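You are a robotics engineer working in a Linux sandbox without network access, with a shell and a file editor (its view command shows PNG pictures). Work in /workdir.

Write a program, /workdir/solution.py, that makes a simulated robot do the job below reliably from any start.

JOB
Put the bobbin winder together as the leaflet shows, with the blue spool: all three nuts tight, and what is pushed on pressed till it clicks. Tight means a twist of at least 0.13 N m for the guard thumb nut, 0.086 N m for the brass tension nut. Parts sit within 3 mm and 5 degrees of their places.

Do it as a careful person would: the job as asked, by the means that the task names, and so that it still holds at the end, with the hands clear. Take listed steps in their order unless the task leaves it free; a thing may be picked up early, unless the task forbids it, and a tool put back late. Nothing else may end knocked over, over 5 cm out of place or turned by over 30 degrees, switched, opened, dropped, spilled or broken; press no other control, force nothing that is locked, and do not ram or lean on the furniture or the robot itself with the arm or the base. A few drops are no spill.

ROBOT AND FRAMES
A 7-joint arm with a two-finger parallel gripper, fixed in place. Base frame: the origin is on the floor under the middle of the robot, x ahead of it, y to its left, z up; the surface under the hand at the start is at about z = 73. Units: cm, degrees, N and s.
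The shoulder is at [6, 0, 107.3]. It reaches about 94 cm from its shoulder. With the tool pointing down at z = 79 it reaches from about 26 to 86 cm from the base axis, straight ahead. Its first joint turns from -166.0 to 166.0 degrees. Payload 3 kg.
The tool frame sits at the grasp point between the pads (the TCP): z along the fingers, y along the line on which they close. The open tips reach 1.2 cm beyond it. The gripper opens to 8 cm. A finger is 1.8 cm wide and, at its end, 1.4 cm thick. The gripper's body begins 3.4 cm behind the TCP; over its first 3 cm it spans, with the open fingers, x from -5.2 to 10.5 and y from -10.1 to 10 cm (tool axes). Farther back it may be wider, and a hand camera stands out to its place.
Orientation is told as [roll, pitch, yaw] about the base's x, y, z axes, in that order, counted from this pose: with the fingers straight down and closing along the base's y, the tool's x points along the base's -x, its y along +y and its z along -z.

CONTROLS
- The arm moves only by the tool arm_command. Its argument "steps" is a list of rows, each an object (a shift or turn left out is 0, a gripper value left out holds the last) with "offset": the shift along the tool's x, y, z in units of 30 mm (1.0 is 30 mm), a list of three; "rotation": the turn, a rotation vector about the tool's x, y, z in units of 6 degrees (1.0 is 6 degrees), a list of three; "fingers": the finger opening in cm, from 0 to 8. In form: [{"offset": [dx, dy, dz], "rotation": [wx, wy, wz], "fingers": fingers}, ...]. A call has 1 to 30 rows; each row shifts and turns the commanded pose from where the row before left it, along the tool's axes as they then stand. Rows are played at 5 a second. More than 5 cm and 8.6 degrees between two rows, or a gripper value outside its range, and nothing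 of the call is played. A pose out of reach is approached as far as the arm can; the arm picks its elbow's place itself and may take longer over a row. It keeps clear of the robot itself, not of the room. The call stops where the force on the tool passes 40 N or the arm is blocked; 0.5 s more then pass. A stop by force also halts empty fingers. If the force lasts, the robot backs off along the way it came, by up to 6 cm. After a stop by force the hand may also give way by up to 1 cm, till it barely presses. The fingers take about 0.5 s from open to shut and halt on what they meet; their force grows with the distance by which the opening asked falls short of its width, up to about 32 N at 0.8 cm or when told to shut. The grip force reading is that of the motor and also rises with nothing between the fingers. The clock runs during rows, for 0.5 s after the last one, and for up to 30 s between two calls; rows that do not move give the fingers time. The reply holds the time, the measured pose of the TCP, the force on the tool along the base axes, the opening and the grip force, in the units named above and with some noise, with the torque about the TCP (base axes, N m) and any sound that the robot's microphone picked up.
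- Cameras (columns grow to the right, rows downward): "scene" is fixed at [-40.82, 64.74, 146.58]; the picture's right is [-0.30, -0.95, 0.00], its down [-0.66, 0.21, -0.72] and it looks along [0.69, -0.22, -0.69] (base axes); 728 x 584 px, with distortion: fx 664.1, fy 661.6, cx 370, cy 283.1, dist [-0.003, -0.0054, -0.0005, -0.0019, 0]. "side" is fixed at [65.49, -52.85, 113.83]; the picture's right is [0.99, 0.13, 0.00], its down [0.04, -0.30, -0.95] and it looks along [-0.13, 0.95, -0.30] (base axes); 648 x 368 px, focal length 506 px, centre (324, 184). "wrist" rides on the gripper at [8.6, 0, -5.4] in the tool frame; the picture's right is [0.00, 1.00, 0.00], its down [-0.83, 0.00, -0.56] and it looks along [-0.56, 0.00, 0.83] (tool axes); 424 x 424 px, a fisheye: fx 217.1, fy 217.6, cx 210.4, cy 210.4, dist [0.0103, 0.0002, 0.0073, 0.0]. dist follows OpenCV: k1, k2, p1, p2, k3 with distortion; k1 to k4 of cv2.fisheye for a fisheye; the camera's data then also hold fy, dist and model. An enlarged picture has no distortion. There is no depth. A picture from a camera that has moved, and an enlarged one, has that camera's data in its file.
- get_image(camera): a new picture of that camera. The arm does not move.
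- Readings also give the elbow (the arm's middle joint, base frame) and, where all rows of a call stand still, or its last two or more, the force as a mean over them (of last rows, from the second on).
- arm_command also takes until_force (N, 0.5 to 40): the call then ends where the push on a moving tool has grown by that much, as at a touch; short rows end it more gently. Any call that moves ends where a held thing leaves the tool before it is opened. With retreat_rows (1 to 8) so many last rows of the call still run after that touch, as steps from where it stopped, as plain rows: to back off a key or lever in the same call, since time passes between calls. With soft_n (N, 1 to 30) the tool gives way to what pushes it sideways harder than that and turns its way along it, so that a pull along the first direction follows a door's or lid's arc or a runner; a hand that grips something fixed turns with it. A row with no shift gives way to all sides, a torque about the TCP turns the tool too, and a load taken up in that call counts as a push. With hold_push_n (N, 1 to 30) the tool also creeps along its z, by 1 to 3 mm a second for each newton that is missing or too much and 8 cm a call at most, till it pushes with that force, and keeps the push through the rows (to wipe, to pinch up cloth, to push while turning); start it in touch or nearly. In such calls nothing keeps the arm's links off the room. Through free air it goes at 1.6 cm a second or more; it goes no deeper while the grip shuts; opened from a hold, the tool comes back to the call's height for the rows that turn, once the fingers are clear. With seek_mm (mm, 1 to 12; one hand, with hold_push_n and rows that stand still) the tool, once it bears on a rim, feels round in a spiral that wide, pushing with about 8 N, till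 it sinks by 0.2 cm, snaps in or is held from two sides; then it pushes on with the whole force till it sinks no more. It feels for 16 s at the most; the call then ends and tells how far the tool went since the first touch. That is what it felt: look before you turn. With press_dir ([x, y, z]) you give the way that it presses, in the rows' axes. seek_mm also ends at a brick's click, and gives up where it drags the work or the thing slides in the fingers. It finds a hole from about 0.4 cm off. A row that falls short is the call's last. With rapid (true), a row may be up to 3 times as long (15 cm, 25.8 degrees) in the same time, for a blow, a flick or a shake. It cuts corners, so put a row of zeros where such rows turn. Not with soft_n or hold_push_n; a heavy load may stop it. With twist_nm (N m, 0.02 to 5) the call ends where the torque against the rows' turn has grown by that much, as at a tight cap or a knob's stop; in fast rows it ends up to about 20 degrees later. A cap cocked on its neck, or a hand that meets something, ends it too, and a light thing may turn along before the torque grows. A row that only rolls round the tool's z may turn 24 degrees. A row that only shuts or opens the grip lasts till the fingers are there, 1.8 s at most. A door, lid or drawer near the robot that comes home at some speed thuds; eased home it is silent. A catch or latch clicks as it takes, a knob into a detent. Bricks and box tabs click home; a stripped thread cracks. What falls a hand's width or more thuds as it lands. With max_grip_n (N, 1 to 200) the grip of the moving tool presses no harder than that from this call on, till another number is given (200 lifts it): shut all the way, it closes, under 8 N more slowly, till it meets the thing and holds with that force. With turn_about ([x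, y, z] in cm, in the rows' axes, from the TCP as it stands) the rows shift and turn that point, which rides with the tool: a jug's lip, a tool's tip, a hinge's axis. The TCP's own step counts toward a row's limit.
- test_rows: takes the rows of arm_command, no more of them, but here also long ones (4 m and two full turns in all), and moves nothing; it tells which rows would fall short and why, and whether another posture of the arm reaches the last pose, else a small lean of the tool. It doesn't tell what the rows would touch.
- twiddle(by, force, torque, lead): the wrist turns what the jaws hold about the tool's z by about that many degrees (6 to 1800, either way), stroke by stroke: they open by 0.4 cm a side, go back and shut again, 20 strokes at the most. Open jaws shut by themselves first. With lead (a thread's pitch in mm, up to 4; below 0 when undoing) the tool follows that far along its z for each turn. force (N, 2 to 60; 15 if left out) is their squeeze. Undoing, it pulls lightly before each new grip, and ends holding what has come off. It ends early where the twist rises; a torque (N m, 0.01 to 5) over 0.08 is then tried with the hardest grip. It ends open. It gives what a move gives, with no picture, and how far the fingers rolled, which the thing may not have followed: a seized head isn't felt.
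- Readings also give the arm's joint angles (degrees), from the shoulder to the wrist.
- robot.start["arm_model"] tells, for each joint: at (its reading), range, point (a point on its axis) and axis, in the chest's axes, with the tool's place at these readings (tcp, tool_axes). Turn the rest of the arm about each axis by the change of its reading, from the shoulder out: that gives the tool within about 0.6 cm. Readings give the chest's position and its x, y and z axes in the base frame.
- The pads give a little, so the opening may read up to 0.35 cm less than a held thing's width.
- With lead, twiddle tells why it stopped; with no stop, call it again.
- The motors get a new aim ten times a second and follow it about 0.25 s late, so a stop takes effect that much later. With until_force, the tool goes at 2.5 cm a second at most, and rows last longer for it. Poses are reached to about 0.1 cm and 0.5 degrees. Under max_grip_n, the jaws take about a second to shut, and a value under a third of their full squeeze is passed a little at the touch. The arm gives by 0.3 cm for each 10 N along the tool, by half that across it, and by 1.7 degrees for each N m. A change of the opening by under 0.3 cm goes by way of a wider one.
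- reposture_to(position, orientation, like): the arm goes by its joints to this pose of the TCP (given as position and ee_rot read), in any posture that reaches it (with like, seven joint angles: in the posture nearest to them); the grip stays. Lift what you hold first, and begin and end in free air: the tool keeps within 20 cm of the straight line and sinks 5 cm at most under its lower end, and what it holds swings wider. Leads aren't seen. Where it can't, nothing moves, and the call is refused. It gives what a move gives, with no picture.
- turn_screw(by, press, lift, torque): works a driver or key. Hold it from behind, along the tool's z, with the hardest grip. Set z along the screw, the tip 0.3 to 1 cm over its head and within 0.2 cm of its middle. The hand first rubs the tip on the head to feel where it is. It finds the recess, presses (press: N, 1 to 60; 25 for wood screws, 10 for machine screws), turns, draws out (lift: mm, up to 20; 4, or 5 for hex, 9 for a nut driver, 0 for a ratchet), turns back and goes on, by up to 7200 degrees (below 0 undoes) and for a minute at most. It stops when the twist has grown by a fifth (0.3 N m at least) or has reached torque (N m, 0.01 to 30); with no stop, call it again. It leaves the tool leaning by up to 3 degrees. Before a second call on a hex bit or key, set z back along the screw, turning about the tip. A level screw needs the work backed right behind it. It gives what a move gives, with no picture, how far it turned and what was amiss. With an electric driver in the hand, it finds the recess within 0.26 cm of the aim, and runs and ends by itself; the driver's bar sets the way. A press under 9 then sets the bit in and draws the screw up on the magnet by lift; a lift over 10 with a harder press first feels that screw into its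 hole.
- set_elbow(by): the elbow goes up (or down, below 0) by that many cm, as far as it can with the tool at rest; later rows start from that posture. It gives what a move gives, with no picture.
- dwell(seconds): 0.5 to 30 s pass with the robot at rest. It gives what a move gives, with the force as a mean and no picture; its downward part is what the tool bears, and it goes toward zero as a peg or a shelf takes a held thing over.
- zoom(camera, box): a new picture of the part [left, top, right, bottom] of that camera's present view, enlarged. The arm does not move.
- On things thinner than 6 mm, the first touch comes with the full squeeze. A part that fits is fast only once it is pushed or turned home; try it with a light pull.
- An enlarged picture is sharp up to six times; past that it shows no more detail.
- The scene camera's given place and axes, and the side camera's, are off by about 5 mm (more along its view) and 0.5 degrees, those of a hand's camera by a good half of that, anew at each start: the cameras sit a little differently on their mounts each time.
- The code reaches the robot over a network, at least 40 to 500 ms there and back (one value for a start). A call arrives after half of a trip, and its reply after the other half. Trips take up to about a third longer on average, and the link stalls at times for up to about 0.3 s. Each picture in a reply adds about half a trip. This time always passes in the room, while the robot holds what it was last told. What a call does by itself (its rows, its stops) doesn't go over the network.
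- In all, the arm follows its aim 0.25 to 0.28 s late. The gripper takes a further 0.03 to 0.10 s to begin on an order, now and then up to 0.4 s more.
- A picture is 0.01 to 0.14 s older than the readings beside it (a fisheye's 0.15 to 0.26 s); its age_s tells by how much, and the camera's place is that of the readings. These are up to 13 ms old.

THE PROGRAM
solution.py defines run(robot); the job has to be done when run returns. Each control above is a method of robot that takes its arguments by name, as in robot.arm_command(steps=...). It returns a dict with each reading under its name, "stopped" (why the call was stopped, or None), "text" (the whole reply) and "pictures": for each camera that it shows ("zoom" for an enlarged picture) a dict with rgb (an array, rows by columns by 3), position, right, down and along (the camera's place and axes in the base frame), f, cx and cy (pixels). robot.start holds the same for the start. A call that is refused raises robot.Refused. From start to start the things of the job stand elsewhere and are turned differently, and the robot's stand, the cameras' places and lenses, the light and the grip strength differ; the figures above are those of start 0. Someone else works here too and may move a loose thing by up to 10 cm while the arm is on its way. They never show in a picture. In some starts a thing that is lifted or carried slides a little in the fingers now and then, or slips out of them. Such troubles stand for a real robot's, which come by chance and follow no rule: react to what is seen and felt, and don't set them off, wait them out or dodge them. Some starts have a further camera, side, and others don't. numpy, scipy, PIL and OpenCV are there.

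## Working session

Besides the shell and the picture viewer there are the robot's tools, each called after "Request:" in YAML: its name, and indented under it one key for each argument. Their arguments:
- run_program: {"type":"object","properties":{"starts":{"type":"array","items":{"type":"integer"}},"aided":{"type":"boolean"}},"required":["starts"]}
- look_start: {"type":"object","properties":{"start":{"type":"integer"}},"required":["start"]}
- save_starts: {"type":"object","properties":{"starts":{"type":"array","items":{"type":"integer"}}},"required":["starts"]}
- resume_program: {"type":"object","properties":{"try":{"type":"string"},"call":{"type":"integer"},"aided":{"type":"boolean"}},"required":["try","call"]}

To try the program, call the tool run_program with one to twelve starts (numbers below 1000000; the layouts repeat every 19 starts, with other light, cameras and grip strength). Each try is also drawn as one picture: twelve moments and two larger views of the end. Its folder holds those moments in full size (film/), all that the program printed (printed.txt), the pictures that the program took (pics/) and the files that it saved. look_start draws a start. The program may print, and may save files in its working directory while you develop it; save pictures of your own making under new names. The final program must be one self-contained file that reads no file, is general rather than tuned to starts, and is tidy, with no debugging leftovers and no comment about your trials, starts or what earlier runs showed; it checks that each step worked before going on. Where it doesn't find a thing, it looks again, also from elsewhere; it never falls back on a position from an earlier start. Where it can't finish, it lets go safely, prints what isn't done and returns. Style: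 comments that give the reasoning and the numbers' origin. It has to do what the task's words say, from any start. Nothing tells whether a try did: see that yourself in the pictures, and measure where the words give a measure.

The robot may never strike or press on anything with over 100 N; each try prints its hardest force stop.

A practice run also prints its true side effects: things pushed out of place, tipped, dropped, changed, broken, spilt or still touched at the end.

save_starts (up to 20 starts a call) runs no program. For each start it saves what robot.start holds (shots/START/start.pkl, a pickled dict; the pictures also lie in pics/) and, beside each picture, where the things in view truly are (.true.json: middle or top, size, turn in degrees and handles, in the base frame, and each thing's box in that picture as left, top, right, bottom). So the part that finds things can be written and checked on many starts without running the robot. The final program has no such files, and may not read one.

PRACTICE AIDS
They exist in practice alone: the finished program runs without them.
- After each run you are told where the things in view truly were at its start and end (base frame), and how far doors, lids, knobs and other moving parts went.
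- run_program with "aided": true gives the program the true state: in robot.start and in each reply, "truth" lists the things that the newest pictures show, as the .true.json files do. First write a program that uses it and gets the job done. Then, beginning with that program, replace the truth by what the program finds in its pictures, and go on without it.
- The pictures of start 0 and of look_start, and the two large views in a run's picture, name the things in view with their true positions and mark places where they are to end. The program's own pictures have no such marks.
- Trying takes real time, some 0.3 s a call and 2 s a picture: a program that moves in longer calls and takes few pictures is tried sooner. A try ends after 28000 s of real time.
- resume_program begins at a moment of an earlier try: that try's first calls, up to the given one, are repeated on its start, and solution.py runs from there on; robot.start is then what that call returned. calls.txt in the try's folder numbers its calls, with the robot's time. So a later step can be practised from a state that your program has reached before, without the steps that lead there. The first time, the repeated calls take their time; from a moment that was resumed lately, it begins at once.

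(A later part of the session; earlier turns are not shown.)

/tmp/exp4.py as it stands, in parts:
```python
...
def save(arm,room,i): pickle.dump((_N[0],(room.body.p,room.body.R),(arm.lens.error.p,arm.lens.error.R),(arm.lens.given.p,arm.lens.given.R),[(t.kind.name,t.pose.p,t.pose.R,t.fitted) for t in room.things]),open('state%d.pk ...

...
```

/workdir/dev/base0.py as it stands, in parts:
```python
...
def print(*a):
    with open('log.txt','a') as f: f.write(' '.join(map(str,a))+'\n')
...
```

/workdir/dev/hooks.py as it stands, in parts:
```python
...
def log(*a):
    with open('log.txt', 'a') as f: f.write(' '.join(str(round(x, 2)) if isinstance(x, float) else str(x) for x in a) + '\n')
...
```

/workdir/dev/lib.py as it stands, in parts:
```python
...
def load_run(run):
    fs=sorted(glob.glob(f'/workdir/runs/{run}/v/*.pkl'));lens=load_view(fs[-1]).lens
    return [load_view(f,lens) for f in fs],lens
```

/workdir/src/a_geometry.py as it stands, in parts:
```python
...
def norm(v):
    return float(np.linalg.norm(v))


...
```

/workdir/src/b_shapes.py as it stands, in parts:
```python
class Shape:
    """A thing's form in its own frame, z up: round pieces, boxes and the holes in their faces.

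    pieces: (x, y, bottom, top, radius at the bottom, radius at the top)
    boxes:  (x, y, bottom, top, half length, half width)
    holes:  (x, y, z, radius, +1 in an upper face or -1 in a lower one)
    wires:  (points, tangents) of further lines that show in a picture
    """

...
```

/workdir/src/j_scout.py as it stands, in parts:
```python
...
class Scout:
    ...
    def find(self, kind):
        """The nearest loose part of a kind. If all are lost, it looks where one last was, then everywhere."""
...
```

```bash
cd /workdir && grep -v '^   #' runs/017_start3/log.txt | grep -v SEED | cut -c1-210
```

```text
CAL [31.66 49.71 77.27] -133.47 (0.7787635601411041, 6374) [ 0.14 -0.06  0.29] [-0.3   0.13 -0.05]
STEP 0 drive wheel call 82 t 196.1 cpu 65.67
MOVE drive wheel [63.49 13.33 73.86] tilt 0.1 yaw 90.0 r 59.02 Grip(yaw=np.int64(150), lean=0, shift=0, short=0, skew=0) None False
MEASURE drive wheel [63.5  13.32 73.87] tilt 0.0 yaw 90.0 moved [ 0.01 -0.01  0.01] 0.81
MEASURE drive wheel [63.52 13.32 73.87] tilt 0.0 yaw 90.0 moved [ 0.02 -0.    0.  ] 0.79
GRIP drive wheel 1.34 1.4 23.9 miss [-0.01 -0.11 -0.02] [0.   0.01 0.01]
BODY [ 0.04 -0.02 -0.  ] -0.03 0.72 432
GUIDE [-0.02  0.03  0.  ] 0.56 103
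HOLD drive wheel [ 0.02 -0.01 -0.05] [ 0.57 -0.16 -0.  ] 0.7
MISS [-0.01  0.01 -0.05]
SLIDE 0.03
SEAT drive wheel [ 0.02 -0.02  0.  ] -0.0 0.82
STEP 1 motor pulley call 109 t 240.8 cpu 66.48
MOVE motor pulley [51.56 47.65 73.03] tilt 0.5 yaw 90.1 r 65.92 Grip(yaw=np.int64(195), lean=0, shift=0, short=0, skew=0) None False
MEASURE motor pulley [51.58 47.61 73.07] tilt 0.0 yaw 90.1 moved [ 0.03 -0.04  0.04] 0.91
MEASURE motor pulley [51.58 47.61 73.07] tilt 0.0 yaw 90.1 moved [ 0.  0. -0.] 0.83
GRIP motor pulley 1.82 2.0 23.9 miss [ 0.05 -0.03  0.02] [-0.04  0.03  0.  ]
BODY [-0.05 -0.01 -0.  ] -0.05 0.78 729
GUIDE [0.02 0.01 0.  ] 0.51 70
HOLD motor pulley [ 0.04 -0.04  0.02] [0.32 0.18 0.  ] 0.91
MISS [-0.01  0.    0.08]
SLIDE -0.03
SEAT motor pulley [ 0.02 -0.01 -0.05] -0.0 0.94
STEP 2 wheel guard call 135 t 278.7 cpu 67.1
MOVE wheel guard [78.63 35.24 73.64] tilt 5.1 yaw -118.4 r 80.72 Grip(yaw=np.float64(-208.42154724107183), lean=15, shift=0, short=0, skew=0) None False
MEASURE wheel guard [78.67 35.24 73.6 ] tilt 4.8 yaw -118.4 moved [ 0.04  0.   -0.04] 0.98
MEASURE wheel guard [78.68 35.23 73.61] tilt 4.8 yaw -118.4 moved [ 0.01 -0.01  0.02] 0.96
GRIP wheel guard 5.77 5.8 24.1 miss [-0.01  0.11 -0.  ] [ 0.03 -0.03  0.05]
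BODY [-0.01  0.   -0.  ] 0.14 0.7 220
GUIDE [ 0.   -0.02 -0.  ] 0.74 175
HOLD wheel guard [ 0.06 -0.04  0.05] [-0.04  0.12  0.01] 0.88
MISS [-0.01  0.03  0.05]
SLIDE -0.03
SEAT wheel guard [-0.01 -0.04  0.01] 0.28 0.8
STEP 3 thumb nut call 161 t 319.7 cpu 67.77
MOVE thumb nut [54.89 43.71 73.05] tilt 0.1 yaw 90.0 r 65.58 Grip(yaw=np.int64(180), lean=0, shift=0, short=0, skew=0) None False
MEASURE thumb nut [54.9  43.71 73.07] tilt 0.0 yaw 90.0 moved [ 0.01 -0.    0.02] 0.84
MEASURE thumb nut [54.91 43.7  73.07] tilt 0.0 yaw 90.0 moved [ 0. -0. -0.] 0.82
GRIP thumb nut 2.14 2.25 24.3 miss [ 0.08 -0.    0.07] [ 0.   -0.03 -0.02]
BODY [ 0.06  0.03 -0.  ] -0.21 0.76 454
GUIDE [-0.01 -0.02 -0.  ] 0.7 47
HOLD thumb nut [ 0.03 -0.06  0.  ] [ 0.1   0.36 -0.  ] 0.89
MISS [ 0.08  0.04 -0.06]
SLIDE 0.96
PUSH 4.0 0.57
PUSH 4.0 0.57
STROKE 0.0 -100.77 0.47 [0.09, 0.0, -0.01] None
STROKE 290.77 -100.47 0.39 [0.03, -0.05, -0.01] None
STROKE 581.24 -100.57 0.31 [0.04, -0.02, 0.01] None
STROKE 871.81 -100.97 0.23 [-0.04, -0.03, 0.01] None
STROKE 1162.78 -100.67 0.15 [0.1, -0.05, 0.0] None
STROKE 1453.44 -100.97 0.07 [-0.05, 0.05, -0.02] None
STROKE 1744.41 -100.97 0.0 [-0.01, -0.01, 0.0] None
STROKE 2035.38 69.53 0.0 [-0.1, 0.04, 0.04] stopped in row 7: the torque grew by the amount asked; the commanded pose is now the measured one
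TIGHTEN [0.06, 0.09, 0.12, 0.1, 0.28, 0.2, 0.28]
SEAT thumb nut [ 0.   -0.01 -0.04] 0.0 0.86
STEP 4 thumb nut call 245 t 449.4 cpu 68.63
MOVE thumb nut [54.55 28.02 73.84] tilt 0.1 yaw 90.0 r 56.05 Grip(yaw=np.int64(180), lean=0, shift=0, short=0, skew=0) None False
MEASURE thumb nut [54.55 27.99 73.87] tilt 0.0 yaw 90.0 moved [ 0.   -0.03  0.03] 0.85
MEASURE thumb nut [54.57 28.   73.87] tilt 0.0 yaw 90.0 moved [0.02 0.01 0.  ] 0.77
GRIP thumb nut 1.97 2.25 24.3 miss [ 0.01 -0.03 -0.08] [-0.01  0.    0.  ]
BODY [ 0.01 -0.04 -0.  ] 0.09 0.82 411
GUIDE [-0.    0.02 -0.  ] 0.76 43
HOLD thumb nut [-0.04 -0.03 -0.  ] [ 0.02  0.13 -0.  ] 0.9
MISS [0.07 0.03 0.01]
SLIDE 0.57
PUSH 4.0 0.57
STROKE 0.0 -100.79 0.47 [0.03, 0.02, -0.03] None
STROKE 290.79 -100.49 0.39 [0.0, -0.02, 0.02] None
STROKE 581.29 -100.69 0.31 [-0.02, 0.03, -0.02] None
STROKE 871.98 -100.59 0.23 [0.04, 0.0, -0.04] None
STROKE 1162.57 -100.49 0.15 [-0.1, -0.06, 0.04] None
STROKE 1453.06 -100.69 0.07 [-0.03, 0.0, -0.01] None
STROKE 1743.76 -100.69 0.0 [0.01, -0.03, 0.0] None
STROKE 2034.45 55.01 0.0 [0.02, -0.02, 0.0] stopped in row 8: the torque grew by the amount asked; the commanded pose is now the measured one
TIGHTEN [0.05, 0.03, -0.03, 0.03, 0.09, 0.1, 0.09, 0.23, 0.19, 0.22]
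SEAT thumb nut [-0.03  0.01 -0.06] 0.0 0.82
STEP 5 guide post call 331 t 585.8 cpu 69.4
MOVE guide post [44.99 33.78 73.02] tilt 1.0 yaw -149.8 r 51.59 Grip(yaw=np.int64(180), lean=0, shift=0, short=0, skew=0) None False
MEASURE guide post [44.99 33.75 73.07] tilt 0.0 yaw -144.9 moved [ 0.   -0.03  0.05] 0.53
MEASURE guide post [45.   33.77 73.07] tilt 0.0 yaw -144.9 moved [ 0.01  0.02 -0.  ] 0.59
GRIP guide post 1.15 1.2 23.7 miss [-0.04 -0.01  0.01] [0. 0. 0.]
BODY [-0.   -0.05 -0.  ] 0.0 0.77 396
GUIDE [-0.    0.02 -0.  ] 0.73 138
HOLD guide post [-0.19 -0.01  0.14] [-0.19  2.7  -0.  ] 0.73
MISS [-0.02 -0.02 -0.06]
SLIDE -0.0
PUSH 4.0 -0.02
SEAT guide post [-0.    0.01  0.03] 1.39 0.71
STEP 6 speed knob call 358 t 625.3 cpu 70.16
MOVE speed knob [51.22 13.77 73.05] tilt 0.7 yaw 89.8 r 47.27 Grip(yaw=np.int64(150), lean=0, shift=0, short=0, skew=0) None False
MEASURE speed knob [51.23 13.7  73.07] tilt 0.0 yaw 89.8 moved [ 0.01 -0.08  0.02] 0.68
MEASURE speed knob [51.23 13.7  73.07] tilt 0.0 yaw 89.8 moved [0. 0. 0.] 0.6
GRIP speed knob 2.64 2.76 24.2 miss [0.03 0.12 0.05] [ 0.   -0.01  0.  ]
BODY [ 0.    0.03 -0.  ] 0.12 0.83 489
GUIDE [-0.02 -0.03  0.  ] 0.65 93
HOLD speed knob [-0.05 -0.01  0.02] [-0.88 -0.41 -0.  ] 0.69
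MISS [ 0.   -0.06 -0.02]
SLIDE 0.01
SEAT speed knob [ 0.01 -0.02 -0.04] 0.0 0.7
STEP 7 bobbin call 384 t 665.2 cpu 70.94
MOVE bobbin [37.48 31.53 73.05] tilt 1.0 yaw 90.0 r 44.56 Grip(yaw=np.int64(180), lean=0, shift=0, short=0, skew=0) None False
MEASURE bobbin [37.48 31.48 73.07] tilt 0.0 yaw 90.0 moved [-0.   -0.05  0.02] 0.63
MEASURE bobbin [37.48 31.48 73.07] tilt 0.0 yaw 90.0 moved [-0. -0.  0.] 0.68
GRIP bobbin 2.4 2.5 23.6 miss [-0.08 -0.13  0.03] [-0.01 -0.01  0.  ]
BODY [-0.02  0.   -0.  ] 0.05 0.8 609
GUIDE [-0.02  0.04 -0.  ] 0.61 75
HOLD bobbin [ 0.05 -0.02 -0.1 ] [-0.16  0.01 -0.  ] 0.83
MISS [-0.02  0.07  0.03]
SLIDE 0.03
SEAT bobbin [-0.14  0.02  0.1 ] 0.01 0.89
STEP 8 tension disc call 410 t 701.4 cpu 71.72
MOVE tension disc [17.87 56.78 74.65] tilt 0.2 yaw -44.9 r 58.0 Grip(yaw=np.int64(180), lean=0, shift=0, short=0, skew=0) None False
MEASURE tension disc [17.89 56.75 74.67] tilt 0.0 yaw -44.9 moved [ 0.02 -0.03  0.02] 0.91
MEASURE tension disc [17.9  56.74 74.67] tilt 0.0 yaw -44.9 moved [ 0.01 -0.01 -0.  ] 0.78
GRIP tension disc 2.49 2.6 23.9 miss [-0.01  0.02 -0.01] [ 0.07 -0.02  0.05]
BODY [ 0.03 -0.02 -0.  ] -0.07 0.69 372
GUIDE [-0.  0. -0.] 0.69 156
HOLD tension disc [-0.   -0.01  0.03] [-1.05  0.1  -0.01] 0.87
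MISS [-0.08 -0.07  0.01]
SLIDE 0.01
SEAT tension disc [ 0.04 -0.05 -0.03] 0.0 0.89
STEP 9 tension disc call 436 t 738.1 cpu 72.67
MOVE tension disc [13.65 61.02 74.63] tilt 0.1 yaw -44.8 r 61.49 Grip(yaw=np.int64(225), lean=0, shift=0, short=0, skew=0) None False
MEASURE tension disc [13.66 61.   74.67] tilt 0.0 yaw -44.8 moved [ 0.01 -0.01  0.04] 0.89
MEASURE tension disc [13.66 61.   74.67] tilt 0.0 yaw -44.8 moved [ 0.01 -0.01 -0.  ] 0.81
GRIP tension disc 2.51 2.6 24.0 miss [-0.   -0.03 -0.02] [0.01 0.   0.01]
BODY [ 0.   -0.01 -0.  ] 0.02 0.69 393
GUIDE [-0.    0.02 -0.  ] 0.72 80
HOLD tension disc [-0.05 -0.    0.02] [-1.35 -0.1  -0.  ] 0.81
MISS [-0.06  0.02  0.05]
SLIDE 0.19
SEAT tension disc [-0.02 -0.03  0.01] -0.0 0.88
STEP 10 spring call 462 t 774.9 cpu 73.44
MOVE spring [35.35 71.41 73.87] tilt 1.2 yaw 90.4 r 77.21 Grip(yaw=np.int64(210), lean=0, shift=0, short=0, skew=0) None False
MEASURE spring [35.4  71.37 73.87] tilt 0.0 yaw 90.4 moved [ 0.05 -0.04  0.  ] 0.77
MEASURE spring [35.4  71.38 73.87] tilt 0.0 yaw 90.4 moved [-0.    0.01  0.  ] 0.81
GRIP spring 1.33 1.5 24.2 miss [-0.03  0.04 -0.01] [0. 0. 0.]
BODY [ 0.    0.01 -0.  ] 0.0 0.72 448
GUIDE [ 0.01  0.01 -0.  ] 0.67 70
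HOLD spring [-0.37  0.    0.15] [-0.24 -1.83 -0.  ] 0.74
MISS [ 0.1  -0.05 -0.05]
SLIDE 2.25
PUSH 4.0 2.25
PUSH 4.0 -0.14
SEAT spring [-0.01 -0.   -0.  ] 0.0 0.73
STEP 11 brass nut call 490 t 817.3 cpu 74.17
MOVE brass nut [ 6.96 65.8  73.87] tilt 1.0 yaw 89.9 r 65.81 Grip(yaw=np.int64(240), lean=0, shift=0, short=0, skew=0) None False
MEASURE brass nut [ 7.01 65.82 73.87] tilt 0.0 yaw 89.9 moved [0.05 0.02 0.  ] 0.89
MEASURE brass nut [ 7.02 65.83 73.87] tilt 0.0 yaw 89.9 moved [0.01 0.01 0.  ] 0.71
GRIP brass nut 2.53 2.65 23.9 miss [-0.08 -0.03 -0.02] [ 0.   -0.01 -0.01]
BODY [0.02 0.02 0.  ] -0.03 0.73 489
GUIDE [-0.02 -0.01 -0.  ] 0.64 48
HOLD brass nut [-0.02  0.01 -0.  ] [-0.29  0.   -0.  ] 0.9
MISS [-0.05 -0.03 -0.1 ]
SLIDE 0.65
PUSH 4.0 0.65
STROKE 0.0 -100.79 0.55 [-0.03, -0.01, 0.01] None
STROKE 290.79 -100.49 0.47 [-0.02, -0.02, -0.02] None
STROKE 581.27 -101.09 0.39 [0.09, 0.09, -0.04] None
STROKE 872.36 -100.49 0.31 [-0.03, 0.02, 0.01] None
STROKE 1162.85 -100.79 0.23 [-0.01, 0.02, 0.01] None
STROKE 1453.63 -100.69 0.15 [-0.04, 0.02, 0.01] None
STROKE 1744.32 -100.79 0.07 [-0.06, -0.01, -0.03] None
STROKE 2035.11 82.61 0.0 [0.01, 0.02, 0.04] stopped in row 7: the torque grew by the amount asked; the commanded pose is now the measured one
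TIGHTEN [0.01, -0.01, 0.03, 0.07, 0.01, 0.08, 0.13, 0.19, 0.21]
SEAT brass nut [ 0.07 -0.01 -0.01] -0.0 0.87
STEP 12 spool pin call 575 t 946.3 cpu 75.12
MOVE spool pin [23.89 64.2  74.07] tilt 0.9 yaw -45.3 r 66.65 Grip(yaw=np.int64(210), lean=0, shift=0, short=0, skew=0) None False
MEASURE spool pin [23.89 64.21 74.07] tilt 0.0 yaw -45.3 moved [-0.01  0.   -0.  ] 0.72
MEASURE spool pin [23.89 64.2  74.07] tilt 0.0 yaw -45.3 moved [ 0. -0. -0.] 0.76
GRIP spool pin 0.52 0.6 23.8 miss [ 0.01  0.03 -0.05] [ 0.01 -0.01  0.01]
BODY [0.01 0.   0.  ] 0.03 0.8 444
GUIDE [-0.   -0.01 -0.  ] 0.78 137
HOLD spool pin [-0.2  -0.01  0.1 ] [-0.07  1.82 -0.  ] 0.77
MISS [ 0.07 -0.07 -0.05]
SLIDE 0.81
PUSH 4.0 0.7
PUSH 7.0 0.46
PUSH 7.0 0.44
PUSH 10.0 0.35
PUSH 13.0 -0.06
SEAT spool pin [-0.02  0.02 -0.06] -0.01 0.88
STEP 13 felt pad call 606 t 992.8 cpu 76.01
MOVE felt pad [17.51 70.56 74.64] tilt 0.4 yaw -44.7 r 71.49 Grip(yaw=np.int64(210), lean=0, shift=0, short=0, skew=0) None False
MEASURE felt pad [17.54 70.54 74.67] tilt 0.0 yaw -44.7 moved [ 0.03 -0.02  0.03] 0.87
MEASURE felt pad [17.54 70.55 74.67] tilt 0.0 yaw -44.7 moved [0.   0.01 0.  ] 0.83
GRIP felt pad 3.79 4.0 24.0 miss [0.04 0.01 0.05] [-0.01  0.    0.01]
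BODY [ 0.01 -0.04 -0.  ] 0.03 0.79 631
GUIDE [-0.01 -0.04 -0.  ] 0.78 86
HOLD felt pad [-0.   -0.    0.02] [ 1.04 -0.08 -0.  ] 0.81
THREAD the felt pad sits otherwise in the fingers than it should
BODY [-0.04  0.05 -0.  ] -0.12 0.76 688
GUIDE [ 0.04 -0.06 -0.  ] 0.63 84
HOLD felt pad [-0.04 -0.03  0.  ] [ 0.44 -0.07 -0.  ] 0.83
THREAD the felt pad sits otherwise in the fingers than it should
BODY [ 0.01 -0.03 -0.  ] -0.15 0.68 513
GUIDE [-0.02 -0.07 -0.  ] 0.46 84
HOLD felt pad [ 0.04 -0.01  0.  ] [0.12 0.47 0.01] 0.74
MISS [0.08 0.02 0.02]
SLIDE 2.56
PUSH 4.0 2.55
SEAT felt pad [-0.14 -0.15 -0.09] 0.01 0.87
STEP 14 blue spool call 645 t 1048.3 cpu 77.85
MOVE blue spool [ 4.01 84.16 73.08] tilt 0.8 yaw 90.1 r 84.18 Grip(yaw=np.int64(180), lean=15, shift=0, short=0, skew=0) None False
MEASURE blue spool [ 4.06 84.08 73.07] tilt 0.0 yaw 90.1 moved [ 0.06 -0.08 -0.01] 0.81
MEASURE blue spool [ 4.06 84.07 73.07] tilt 0.0 yaw 90.1 moved [-0.01 -0.01 -0.  ] 0.67
GRIP blue spool 3.36 3.3 24.4 miss [-0.02 -0.   -0.02] [0.01 0.02 0.01]
BODY [0.06 0.01 0.  ] 0.19 0.72 591
GUIDE [0.05 0.01 0.  ] 0.52 78
HOLD blue spool [ 0.   -0.02  0.06] [-0.45 -0.71  0.12] 0.78
MISS [-0.03  0.07 -0.06]
SLIDE -0.03
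SEAT blue spool [ 0.03  0.04 -0.01] 0.03 0.75
STEP 15 spool cap call 672 t 1091.9 cpu 79.08
MOVE spool cap [13.   53.02 73.03] tilt 0.2 yaw 90.0 r 53.48 Grip(yaw=np.int64(225), lean=0, shift=0, short=0, skew=0) None False
MEASURE spool cap [13.   53.02 73.07] tilt 0.0 yaw 90.0 moved [-0.   -0.01  0.03] 0.81
MEASURE spool cap [13.01 53.02 73.07] tilt 0.0 yaw 90.0 moved [0.01 0.01 0.  ] 0.57
GRIP spool cap 1.45 1.6 24.2 miss [-0.07 -0.1   0.  ] [ 0.   -0.01  0.  ]
BODY [-0.01 -0.03  0.  ] 0.05 0.78 882
GUIDE [0.03 0.14 0.  ] 0.61 36
HOLD spool cap [-0.03 -0.01  0.02] [-0.16  0.06 -0.  ] 0.86
MISS [0.01 0.06 0.05]
SLIDE 0.15
PUSH 4.0 0.14
PUSH 7.0 0.14
PUSH 10.0 0.06
SEAT spool cap [-0.04  0.08  0.02] -0.01 0.81
```

View /workdir/runs/017_start3/film.png

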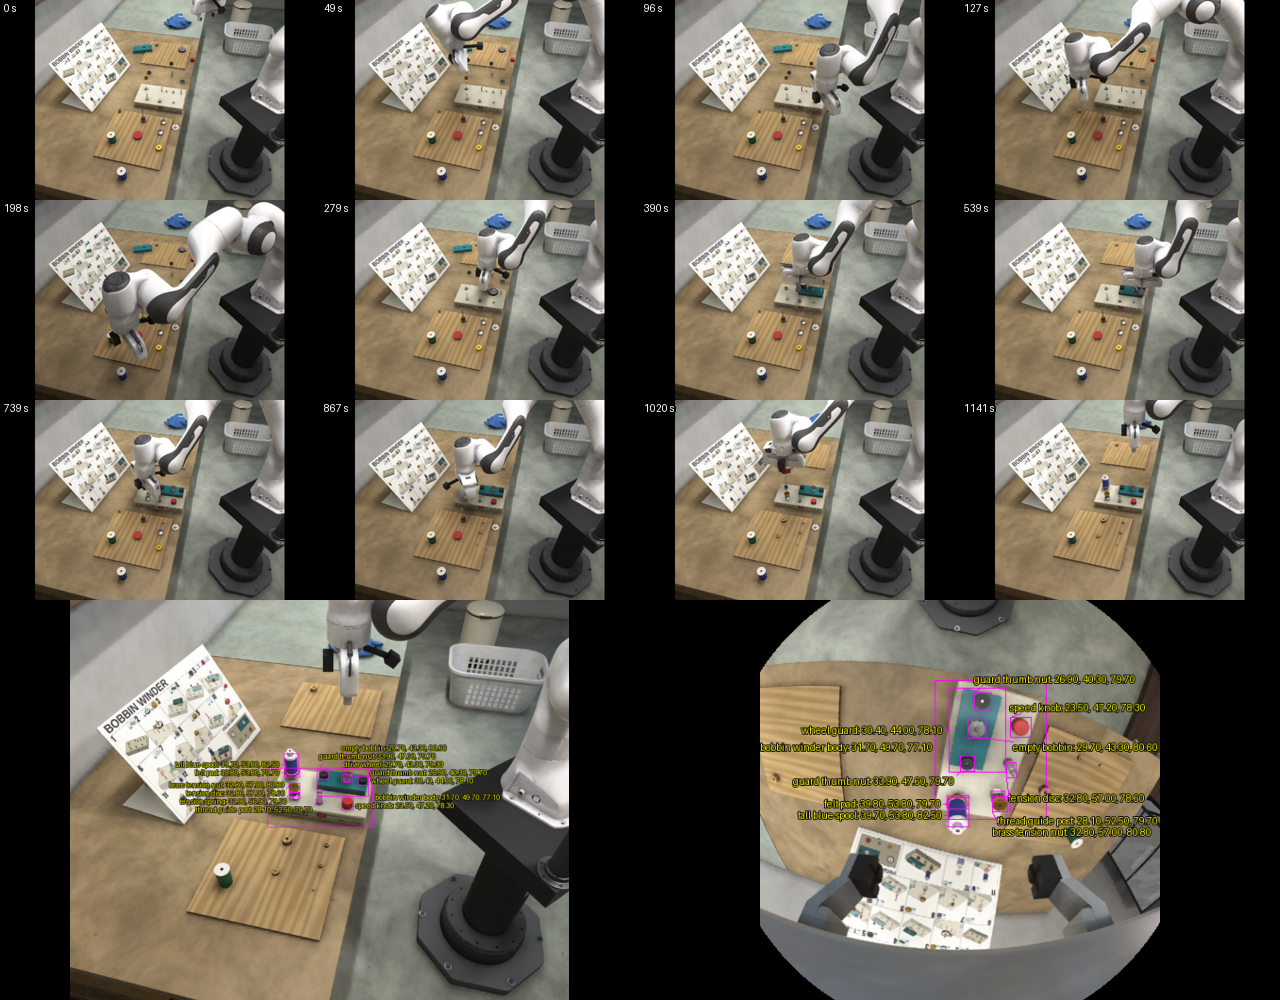

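```bash
cd /workdir && cat > dev/digest.py <<'E'
import sys,re,glob,numpy as np
def nums(s): return [float(x) for x in re.findall(r'-?\d+\.?\d*(?:e-?\d+)?',s)]
for d in sorted(glob.glob('/workdir/runs/%s*'%sys.argv[1])):
    L=open(d+'/log.txt').read().split('\n');print('==',d.split('/')[-1]);step='';out=[];last=''
    def say(t):
        global last
        print('  ',('[%s]'%step) if step!=last else '   ',t[:230]);last=step
    for l in L:
        w=l.split(' ')[0];n=nums(l)
        if w=='STEP': step=' '.join(l.split(' t ')[0].split(' ')[1:])
        elif w in('STUCK','THREAD','RECOGNISE','NOTE'): say(l)
        elif w=='REVIEW' and 'None' not in l and n[-1]<.3: say(l)
        elif w=='MOVE' and not l.endswith('None False'): say(re.sub(r'np\.\w+|\.\d{3,}','',l))
        elif w=='TIGHTEN' and (np.median(n[-3:])<.17 or len(n)>12 or max(n)>.36): say(l)
        elif w=='MEASURE' and (n[-1]<.5 or np.linalg.norm(n[-4:-1])>.35): say(l)
        elif w=='HOLD' and (n[-1]<.55 or np.linalg.norm(n[-7:-4])>.25 or np.linalg.norm(n[-4:-1])>3.5): say(l)
        elif w=='GUIDE' and (n[-2]<.4 or n[-1]<25 or np.linalg.norm(n[:3])>.15): say(l)
        elif w=='BODY' and (n[-2]<.5 or n[-1]<150 or np.linalg.norm(n[:3])>.2 or abs(n[3])>.4): say(l)
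        elif w=='SEAT' and (n[-1]<.6 or abs(n[-3])>.13 or np.linalg.norm(n[-5:-3])>.2): say(l)
        elif l.startswith('   #'):
            if 'seek_mm' in l: say('SEEK '+l[l.rfind('gap'):])
            elif 'test False' in l: pass
            elif re.search(r'left the tool|leaves|thud|crack|pop|blocked|40 N|short|slip',l): say(l.split('mv')[0].strip()+' '+l[l.find('F ['):])
    print('   end:',step,'|',[l for l in L if l.startswith('   #') and 't=' in l][-1].split('mv')[0].strip(),open(d+'/printed.txt').read()[-400:].strip() if glob.glob(d+'/printed.txt') else 'RUNNING')
E
python3 dev/digest.py 017; grep -h TIGHTEN runs/017_start0/log.txt; du -sh runs/017*; df -h /workdir | tail -1; ls -la --time-style=full-iso runs/017_start0 | head -30
```

```text
== 017_start0
   [4 thumb nut call 248] TIGHTEN [0.05, 0.09, 0.11, 0.13, 0.0, -0.1, 0.19]
       TIGHTEN [0.04, 0.07, 0.15, 0.11, 0.14, 0.26, 0.14, 0.4]
   [5 guide post call 354] HOLD guide post [-0.2  -0.05  0.16] [0.08 2.6  0.  ] 0.68
   [7 bobbin call 406] SEAT bobbin [-0.08  0.03  0.15] -0.01 0.88
   [10 spring call 484] HOLD spring [-0.22 -0.08  0.11] [ 0.08 -1.56 -0.  ] 0.76
   [11 brass nut call 511] MOVE brass nut [11.58 63.23 73.53] tilt 33.4 yaw 100.8 r 63.47 Grip(yaw=(-48), lean=25, shift=0, short=0, skew=0) [12.19 69.77 73.83] tilt 0.0 yaw 4.9 False
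       TIGHTEN [0.07, 0.05, 0.02, -0.09, 0.02, 0.11, 0.09, 0.17, 0.14]
   [12 spool pin call 617] HOLD spool pin [-0.28 -0.05  0.15] [-0.03  2.51  0.  ] 0.74
   [13 felt pad call 648] HOLD felt pad [-0.04 -0.05 -0.16] [3.52 0.22 0.01] 0.77
       SEEK gap 3.79 31.7 ['mean force: [-0.28, 0.55, 2.01]', 'the tool went since the first touch: [0.1, -0.27, -4.14]', 'stopped in row 2: it sank and bears again, or is held from two sides; the commanded pose is now the measured one']
   [14 blue spool call 678] MOVE blue spool [33.85 52.53 74.73] tilt 89.8 yaw -137.9 r 59.45 Grip(yaw=(222), lean=45, shift=0, short=0, skew=0) [16.44 71.16 73.83] tilt 0.0 yaw 1.9 False
       BODY [ 0.02 -0.06 -0.  ] -0.56 0.61 508
       GUIDE [-0.04  0.09 -0.  ] 0.34 96
       SEEK gap 3.36 32.0 ['mean force: [-0.43, 0.16, 3.77]', 'the tool went since the first touch: [0.19, -0.25, -0.22]']
       THREAD the blue spool does not go in
       GUIDE [ 0.01 -0.09 -0.  ] 0.38 91
   [15 spool cap call 739] BODY [ 0.03  0.04 -0.  ] 0.41 0.73 682
   end: 15 spool cap call 739 | #769 t=1498 The bobbin winder is put together.
== 017_start3
   [10 spring call 462] HOLD spring [-0.37  0.    0.15] [-0.24 -1.83 -0.  ] 0.74
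       SEEK gap 1.33 23.7 ['mean force: [0.02, 0.15, 2.43]', 'the tool went since the first touch: [-0.2, 0.25, -2.4]', 'stopped in row 2: it sank and bears again, or is held from two sides; the commanded pose is now the measured one']
   [13 felt pad call 606] THREAD the felt pad sits otherwise in the fingers than it should
       THREAD the felt pad sits otherwise in the fingers than it should
       SEAT felt pad [-0.14 -0.15 -0.09] 0.01 0.87
   end: 15 spool cap call 672 | #702 t=1141 The bobbin winder is put together.
TIGHTEN [0.03, -0.07, -0.04, -0.01, 0.06, 0.14, 0.11, 0.05, 0.19, 0.25, 0.34]
TIGHTEN [0.05, 0.09, 0.11, 0.13, 0.0, -0.1, 0.19]
TIGHTEN [0.04, 0.07, 0.15, 0.11, 0.14, 0.26, 0.14, 0.4]
TIGHTEN [0.3, 0.24, 0.23]
TIGHTEN [0.07, 0.05, 0.02, -0.09, 0.02, 0.11, 0.09, 0.17, 0.14]
64M	runs/017_start0
65M	runs/017_start3
/dev/vda        252G  2.5G   79G   3% /
total 2244
drwxr-xr-x  5 agent agent    4096 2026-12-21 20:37:44.288691915 +0000 .
drwxr-xr-x 55 agent agent    4096 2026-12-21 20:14:58.852643083 +0000 ..
-rw-r--r--  1 agent agent   17399 1970-01-01 00:00:00.000000000 +0000 calls.txt
drwxr-xr-x  2 agent agent    4096 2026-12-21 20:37:44.176691911 +0000 film
-rw-r--r--  1 agent agent 1404872 1970-01-01 00:00:00.000000000 +0000 film.png
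-rw-r--r--  1 agent agent     711 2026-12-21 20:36:01.600396030 +0000 lens.pkl
-rw-r--r--  1 agent agent  103242 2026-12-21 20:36:54.010987597 +0000 log.txt
drwxr-xr-x  2 agent agent   12288 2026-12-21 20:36:52.515724790 +0000 pics
-rw-r--r--  1 agent agent      35 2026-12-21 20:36:52.632690067 +0000 printed.txt
-rw-r--r--  1 agent agent    3991 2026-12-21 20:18:46.512651225 +0000 room0.pkl
-rw-r--r--  1 agent agent    3991 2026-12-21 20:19:25.057140766 +0000 room1.pkl
-rw-r--r--  1 agent agent    3987 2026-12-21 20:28:26.192252659 +0000 room10.pkl
-rw-r--r--  1 agent agent    3986 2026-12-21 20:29:00.637044602 +0000 room11.pkl
-rw-r--r--  1 agent agent    3985 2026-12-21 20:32:04.704963708 +0000 room12.pkl
-rw-r--r--  1 agent agent    3984 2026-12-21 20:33:06.428348866 +0000 room13.pkl
-rw-r--r--  1 agent agent    3983 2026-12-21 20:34:03.499463281 +0000 room14.pkl
-rw-r--r--  1 agent agent    3979 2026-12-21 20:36:01.599932338 +0000 room15.pkl
-rw-r--r--  1 agent agent    3991 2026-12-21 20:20:03.044523317 +0000 room2.pkl
-rw-r--r--  1 agent agent    3990 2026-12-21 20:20:41.990236267 +0000 room3.pkl
-rw-r--r--  1 agent agent    3989 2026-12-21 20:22:56.418118302 +0000 room4.pkl
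-rw-r--r--  1 agent agent    3992 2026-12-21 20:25:33.506949899 +0000 room5.pkl
-rw-r--r--  1 agent agent    3991 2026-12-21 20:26:08.461187854 +0000 room6.pkl
-rw-r--r--  1 agent agent    3990 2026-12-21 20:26:42.569027389 +0000 room7.pkl
-rw-r--r--  1 agent agent    3989 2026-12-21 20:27:16.517722729 +0000 room8.pkl
-rw-r--r--  1 agent agent    3988 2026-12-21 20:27:52.944463288 +0000 room9.pkl
-rw-r--r--  1 agent agent  112769 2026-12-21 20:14:58.859186609 +0000 solution.py
-rw-r--r--  1 agent agent  541725 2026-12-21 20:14:59.742328091 +0000 start.pkl
drwxr-xr-x  2 agent agent    4096 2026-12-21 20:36:52.528690064 +0000 v
```

```bash
cd /workdir && grep -n -A45 'STEP 5' runs/017_start3/log.txt | grep -E 'look|HOLD|SEAT|MEASURE' | cut -c1-150; cat > /tmp/p.py <<'E'
exec(open('/workdir/dev/rooms.py').read())
ims=[]
for run in ('017_start3','017_start0'):
    V,lens=load_run(run)
    L=open(f'runs/{run}/log.txt').read()
    n0=int(L.split('STEP 5 guide post call ')[1].split()[0]);n1=int(L.split('STEP 6 speed knob call ')[1].split()[0])
    for v in V:
        if n0<v.n<=n1 and v.tag in('pick','hold','seat'): ims.append(cv2.resize(v.rgb,(320,320),interpolation=cv2.INTER_AREA));print(v.n,v.tag,v.rgb.shape)
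from PIL import Image
Image.fromarray(np.vstack([np.hstack(ims[:4]),np.hstack(ims[4:8])])).save('/tmp/a.png')
E
python3 /tmp/p.py
```

```text
432-   #335 look pick [44.97 33.82 75.38] 3.43
433-MEASURE guide post [44.99 33.75 73.07] tilt 0.0 yaw -144.9 moved [ 0.   -0.03  0.05] 0.53
436-   #338 look pick [44.99 33.75 75.43] 3.43
437-MEASURE guide post [45.   33.77 73.07] tilt 0.0 yaw -144.9 moved [ 0.01  0.02 -0.  ] 0.59
446-   #346 look body [28.11 52.41 77.32] 9.0
449-   #348 look guide [28.11 52.37 78.07] 2.5
451-   #349 look hold [28.13 52.32 82.5 ] 3.03
452-HOLD guide post [-0.19 -0.01  0.14] [-0.19  2.7  -0.  ] 0.73
464-   #358 look seat [28.11 52.39 79.68] 3.63
465-SEAT guide post [-0.    0.01  0.03] 1.39 0.71
471-   #362 look pick [51.23 13.77 73.93] 2.63
472-MEASURE speed knob [51.23 13.7  73.07] tilt 0.0 yaw 89.8 moved [ 0.01 -0.08  0.02] 0.68
335 pick (424, 424, 3)
338 pick (424, 424, 3)
349 hold (424, 424, 3)
358 seat (424, 424, 3)
358 pick (424, 424, 3)
361 pick (424, 424, 3)
372 hold (424, 424, 3)
380 seat (424, 424, 3)
```

View /tmp/a.png

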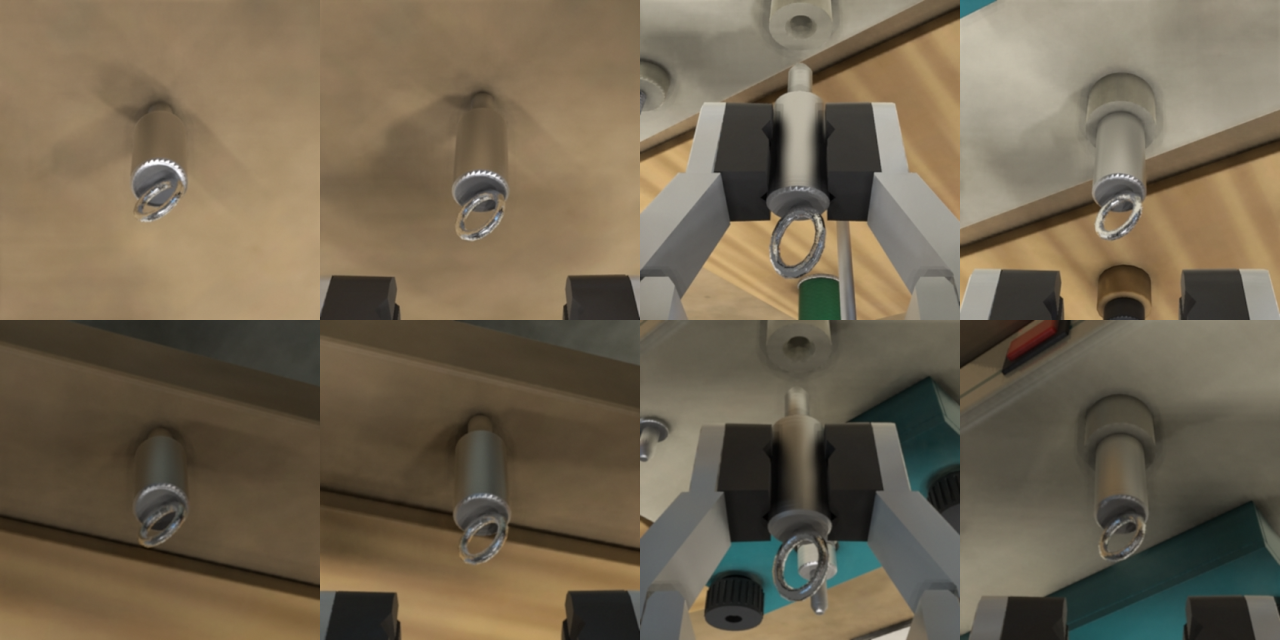

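```bash
cd /workdir && cat dev/pfit.py | cut -c1-220; python3 - <<'E'
def sub(p,a,b,n=1):
    s=open(p).read();assert s.count(a)>=1,(p,a);open(p,'w').write(s.replace(a,b) if n==0 else s.replace(a,b,n))
p='src/b_shapes.py'
s=open('src/a_geometry.py').read()
print('Shape' in s, 'class Shape' in open(p).read())
E
```

```text
exec(open('/workdir/dev/lib.py').read())
from scipy.spatial import cKDTree
def pfit(groups,build,par,reaches,free=(1,1,1,1e-3,1e-3,20),lens_free=False,fixed=(),sd=.15,ffree=False):
    """groups: list of [views,pose]; shared shape parameters."""
    keys=[k for k in par if k not in fixed];par0=dict(par);par=dict(par);n=len(keys);G=len(groups)
    for reach in reaches:
        sh=build(par);alt=[build(dict(par,**{k:par[k]+.002})) for k in keys];rows=[]
        for gi,(views,pose) in enumerate(groups):
            for v in views:
                w=max(reach*v.scale(pose.p),2.5)
                P,g,o,s=edge_equations(v,sh,pose,w)
                if not len(P): continue
                J=np.zeros((len(P),n+13*G));eye=pose.local(v.camera.p);L=pose.local(P)
                for j,a in enumerate(alt):
                    Q=a.edges(eye)[0];d,i=cKDTree(Q).query(L);D=(Q[i]-L)/.002;D[d>.02]=0
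                    J[:,j]=((D@pose.R.T)*g).sum(1)
                c=v.camera;b=n+13*gi
                q=c.local(P)
                J[:,b:b+13]=np.hstack([g,np.radians(cross(P-pose.p,g)),-g@c.R,-np.radians(cross(P-c.p,g))@c.R,((g@c.R)[:,:2]*q[:,:2]).sum(1,keepdims=True)])
                rows.append((J*2.5/w,o*2.5/w,s))
        st=np.array([sd]*n+([*free]+([.3]*3+[.4]*3 if lens_free else [1e-6]*6)+[.01 if ffree else 1e-8])*G)**-2.
        pull=np.zeros(n+13*G);pull[:n]=[par0[k]-par[k] for k in keys]
        x=robust_step(*(np.concatenate(p) for p in zip(*rows)),.8,st,pull)
        for j,k in enumerate(keys): par[k]+=x[j]
        for gi,gp in enumerate(groups):
            y=x[n+13*gi:n+13*gi+13];gp[1]=gp[1].turned(y[3:6]).shifted(y[:3])
            if lens_free: l=gp[0][0].lens;l.error=l.error*Pose(y[6:9],turn(y[9:12]))
            if ffree:
                for v in gp[0]: v.f*=1+y[12]
    return par
def show(par): return ' '.join('%s=%.3f'%kv for kv in par.items())
False True
```

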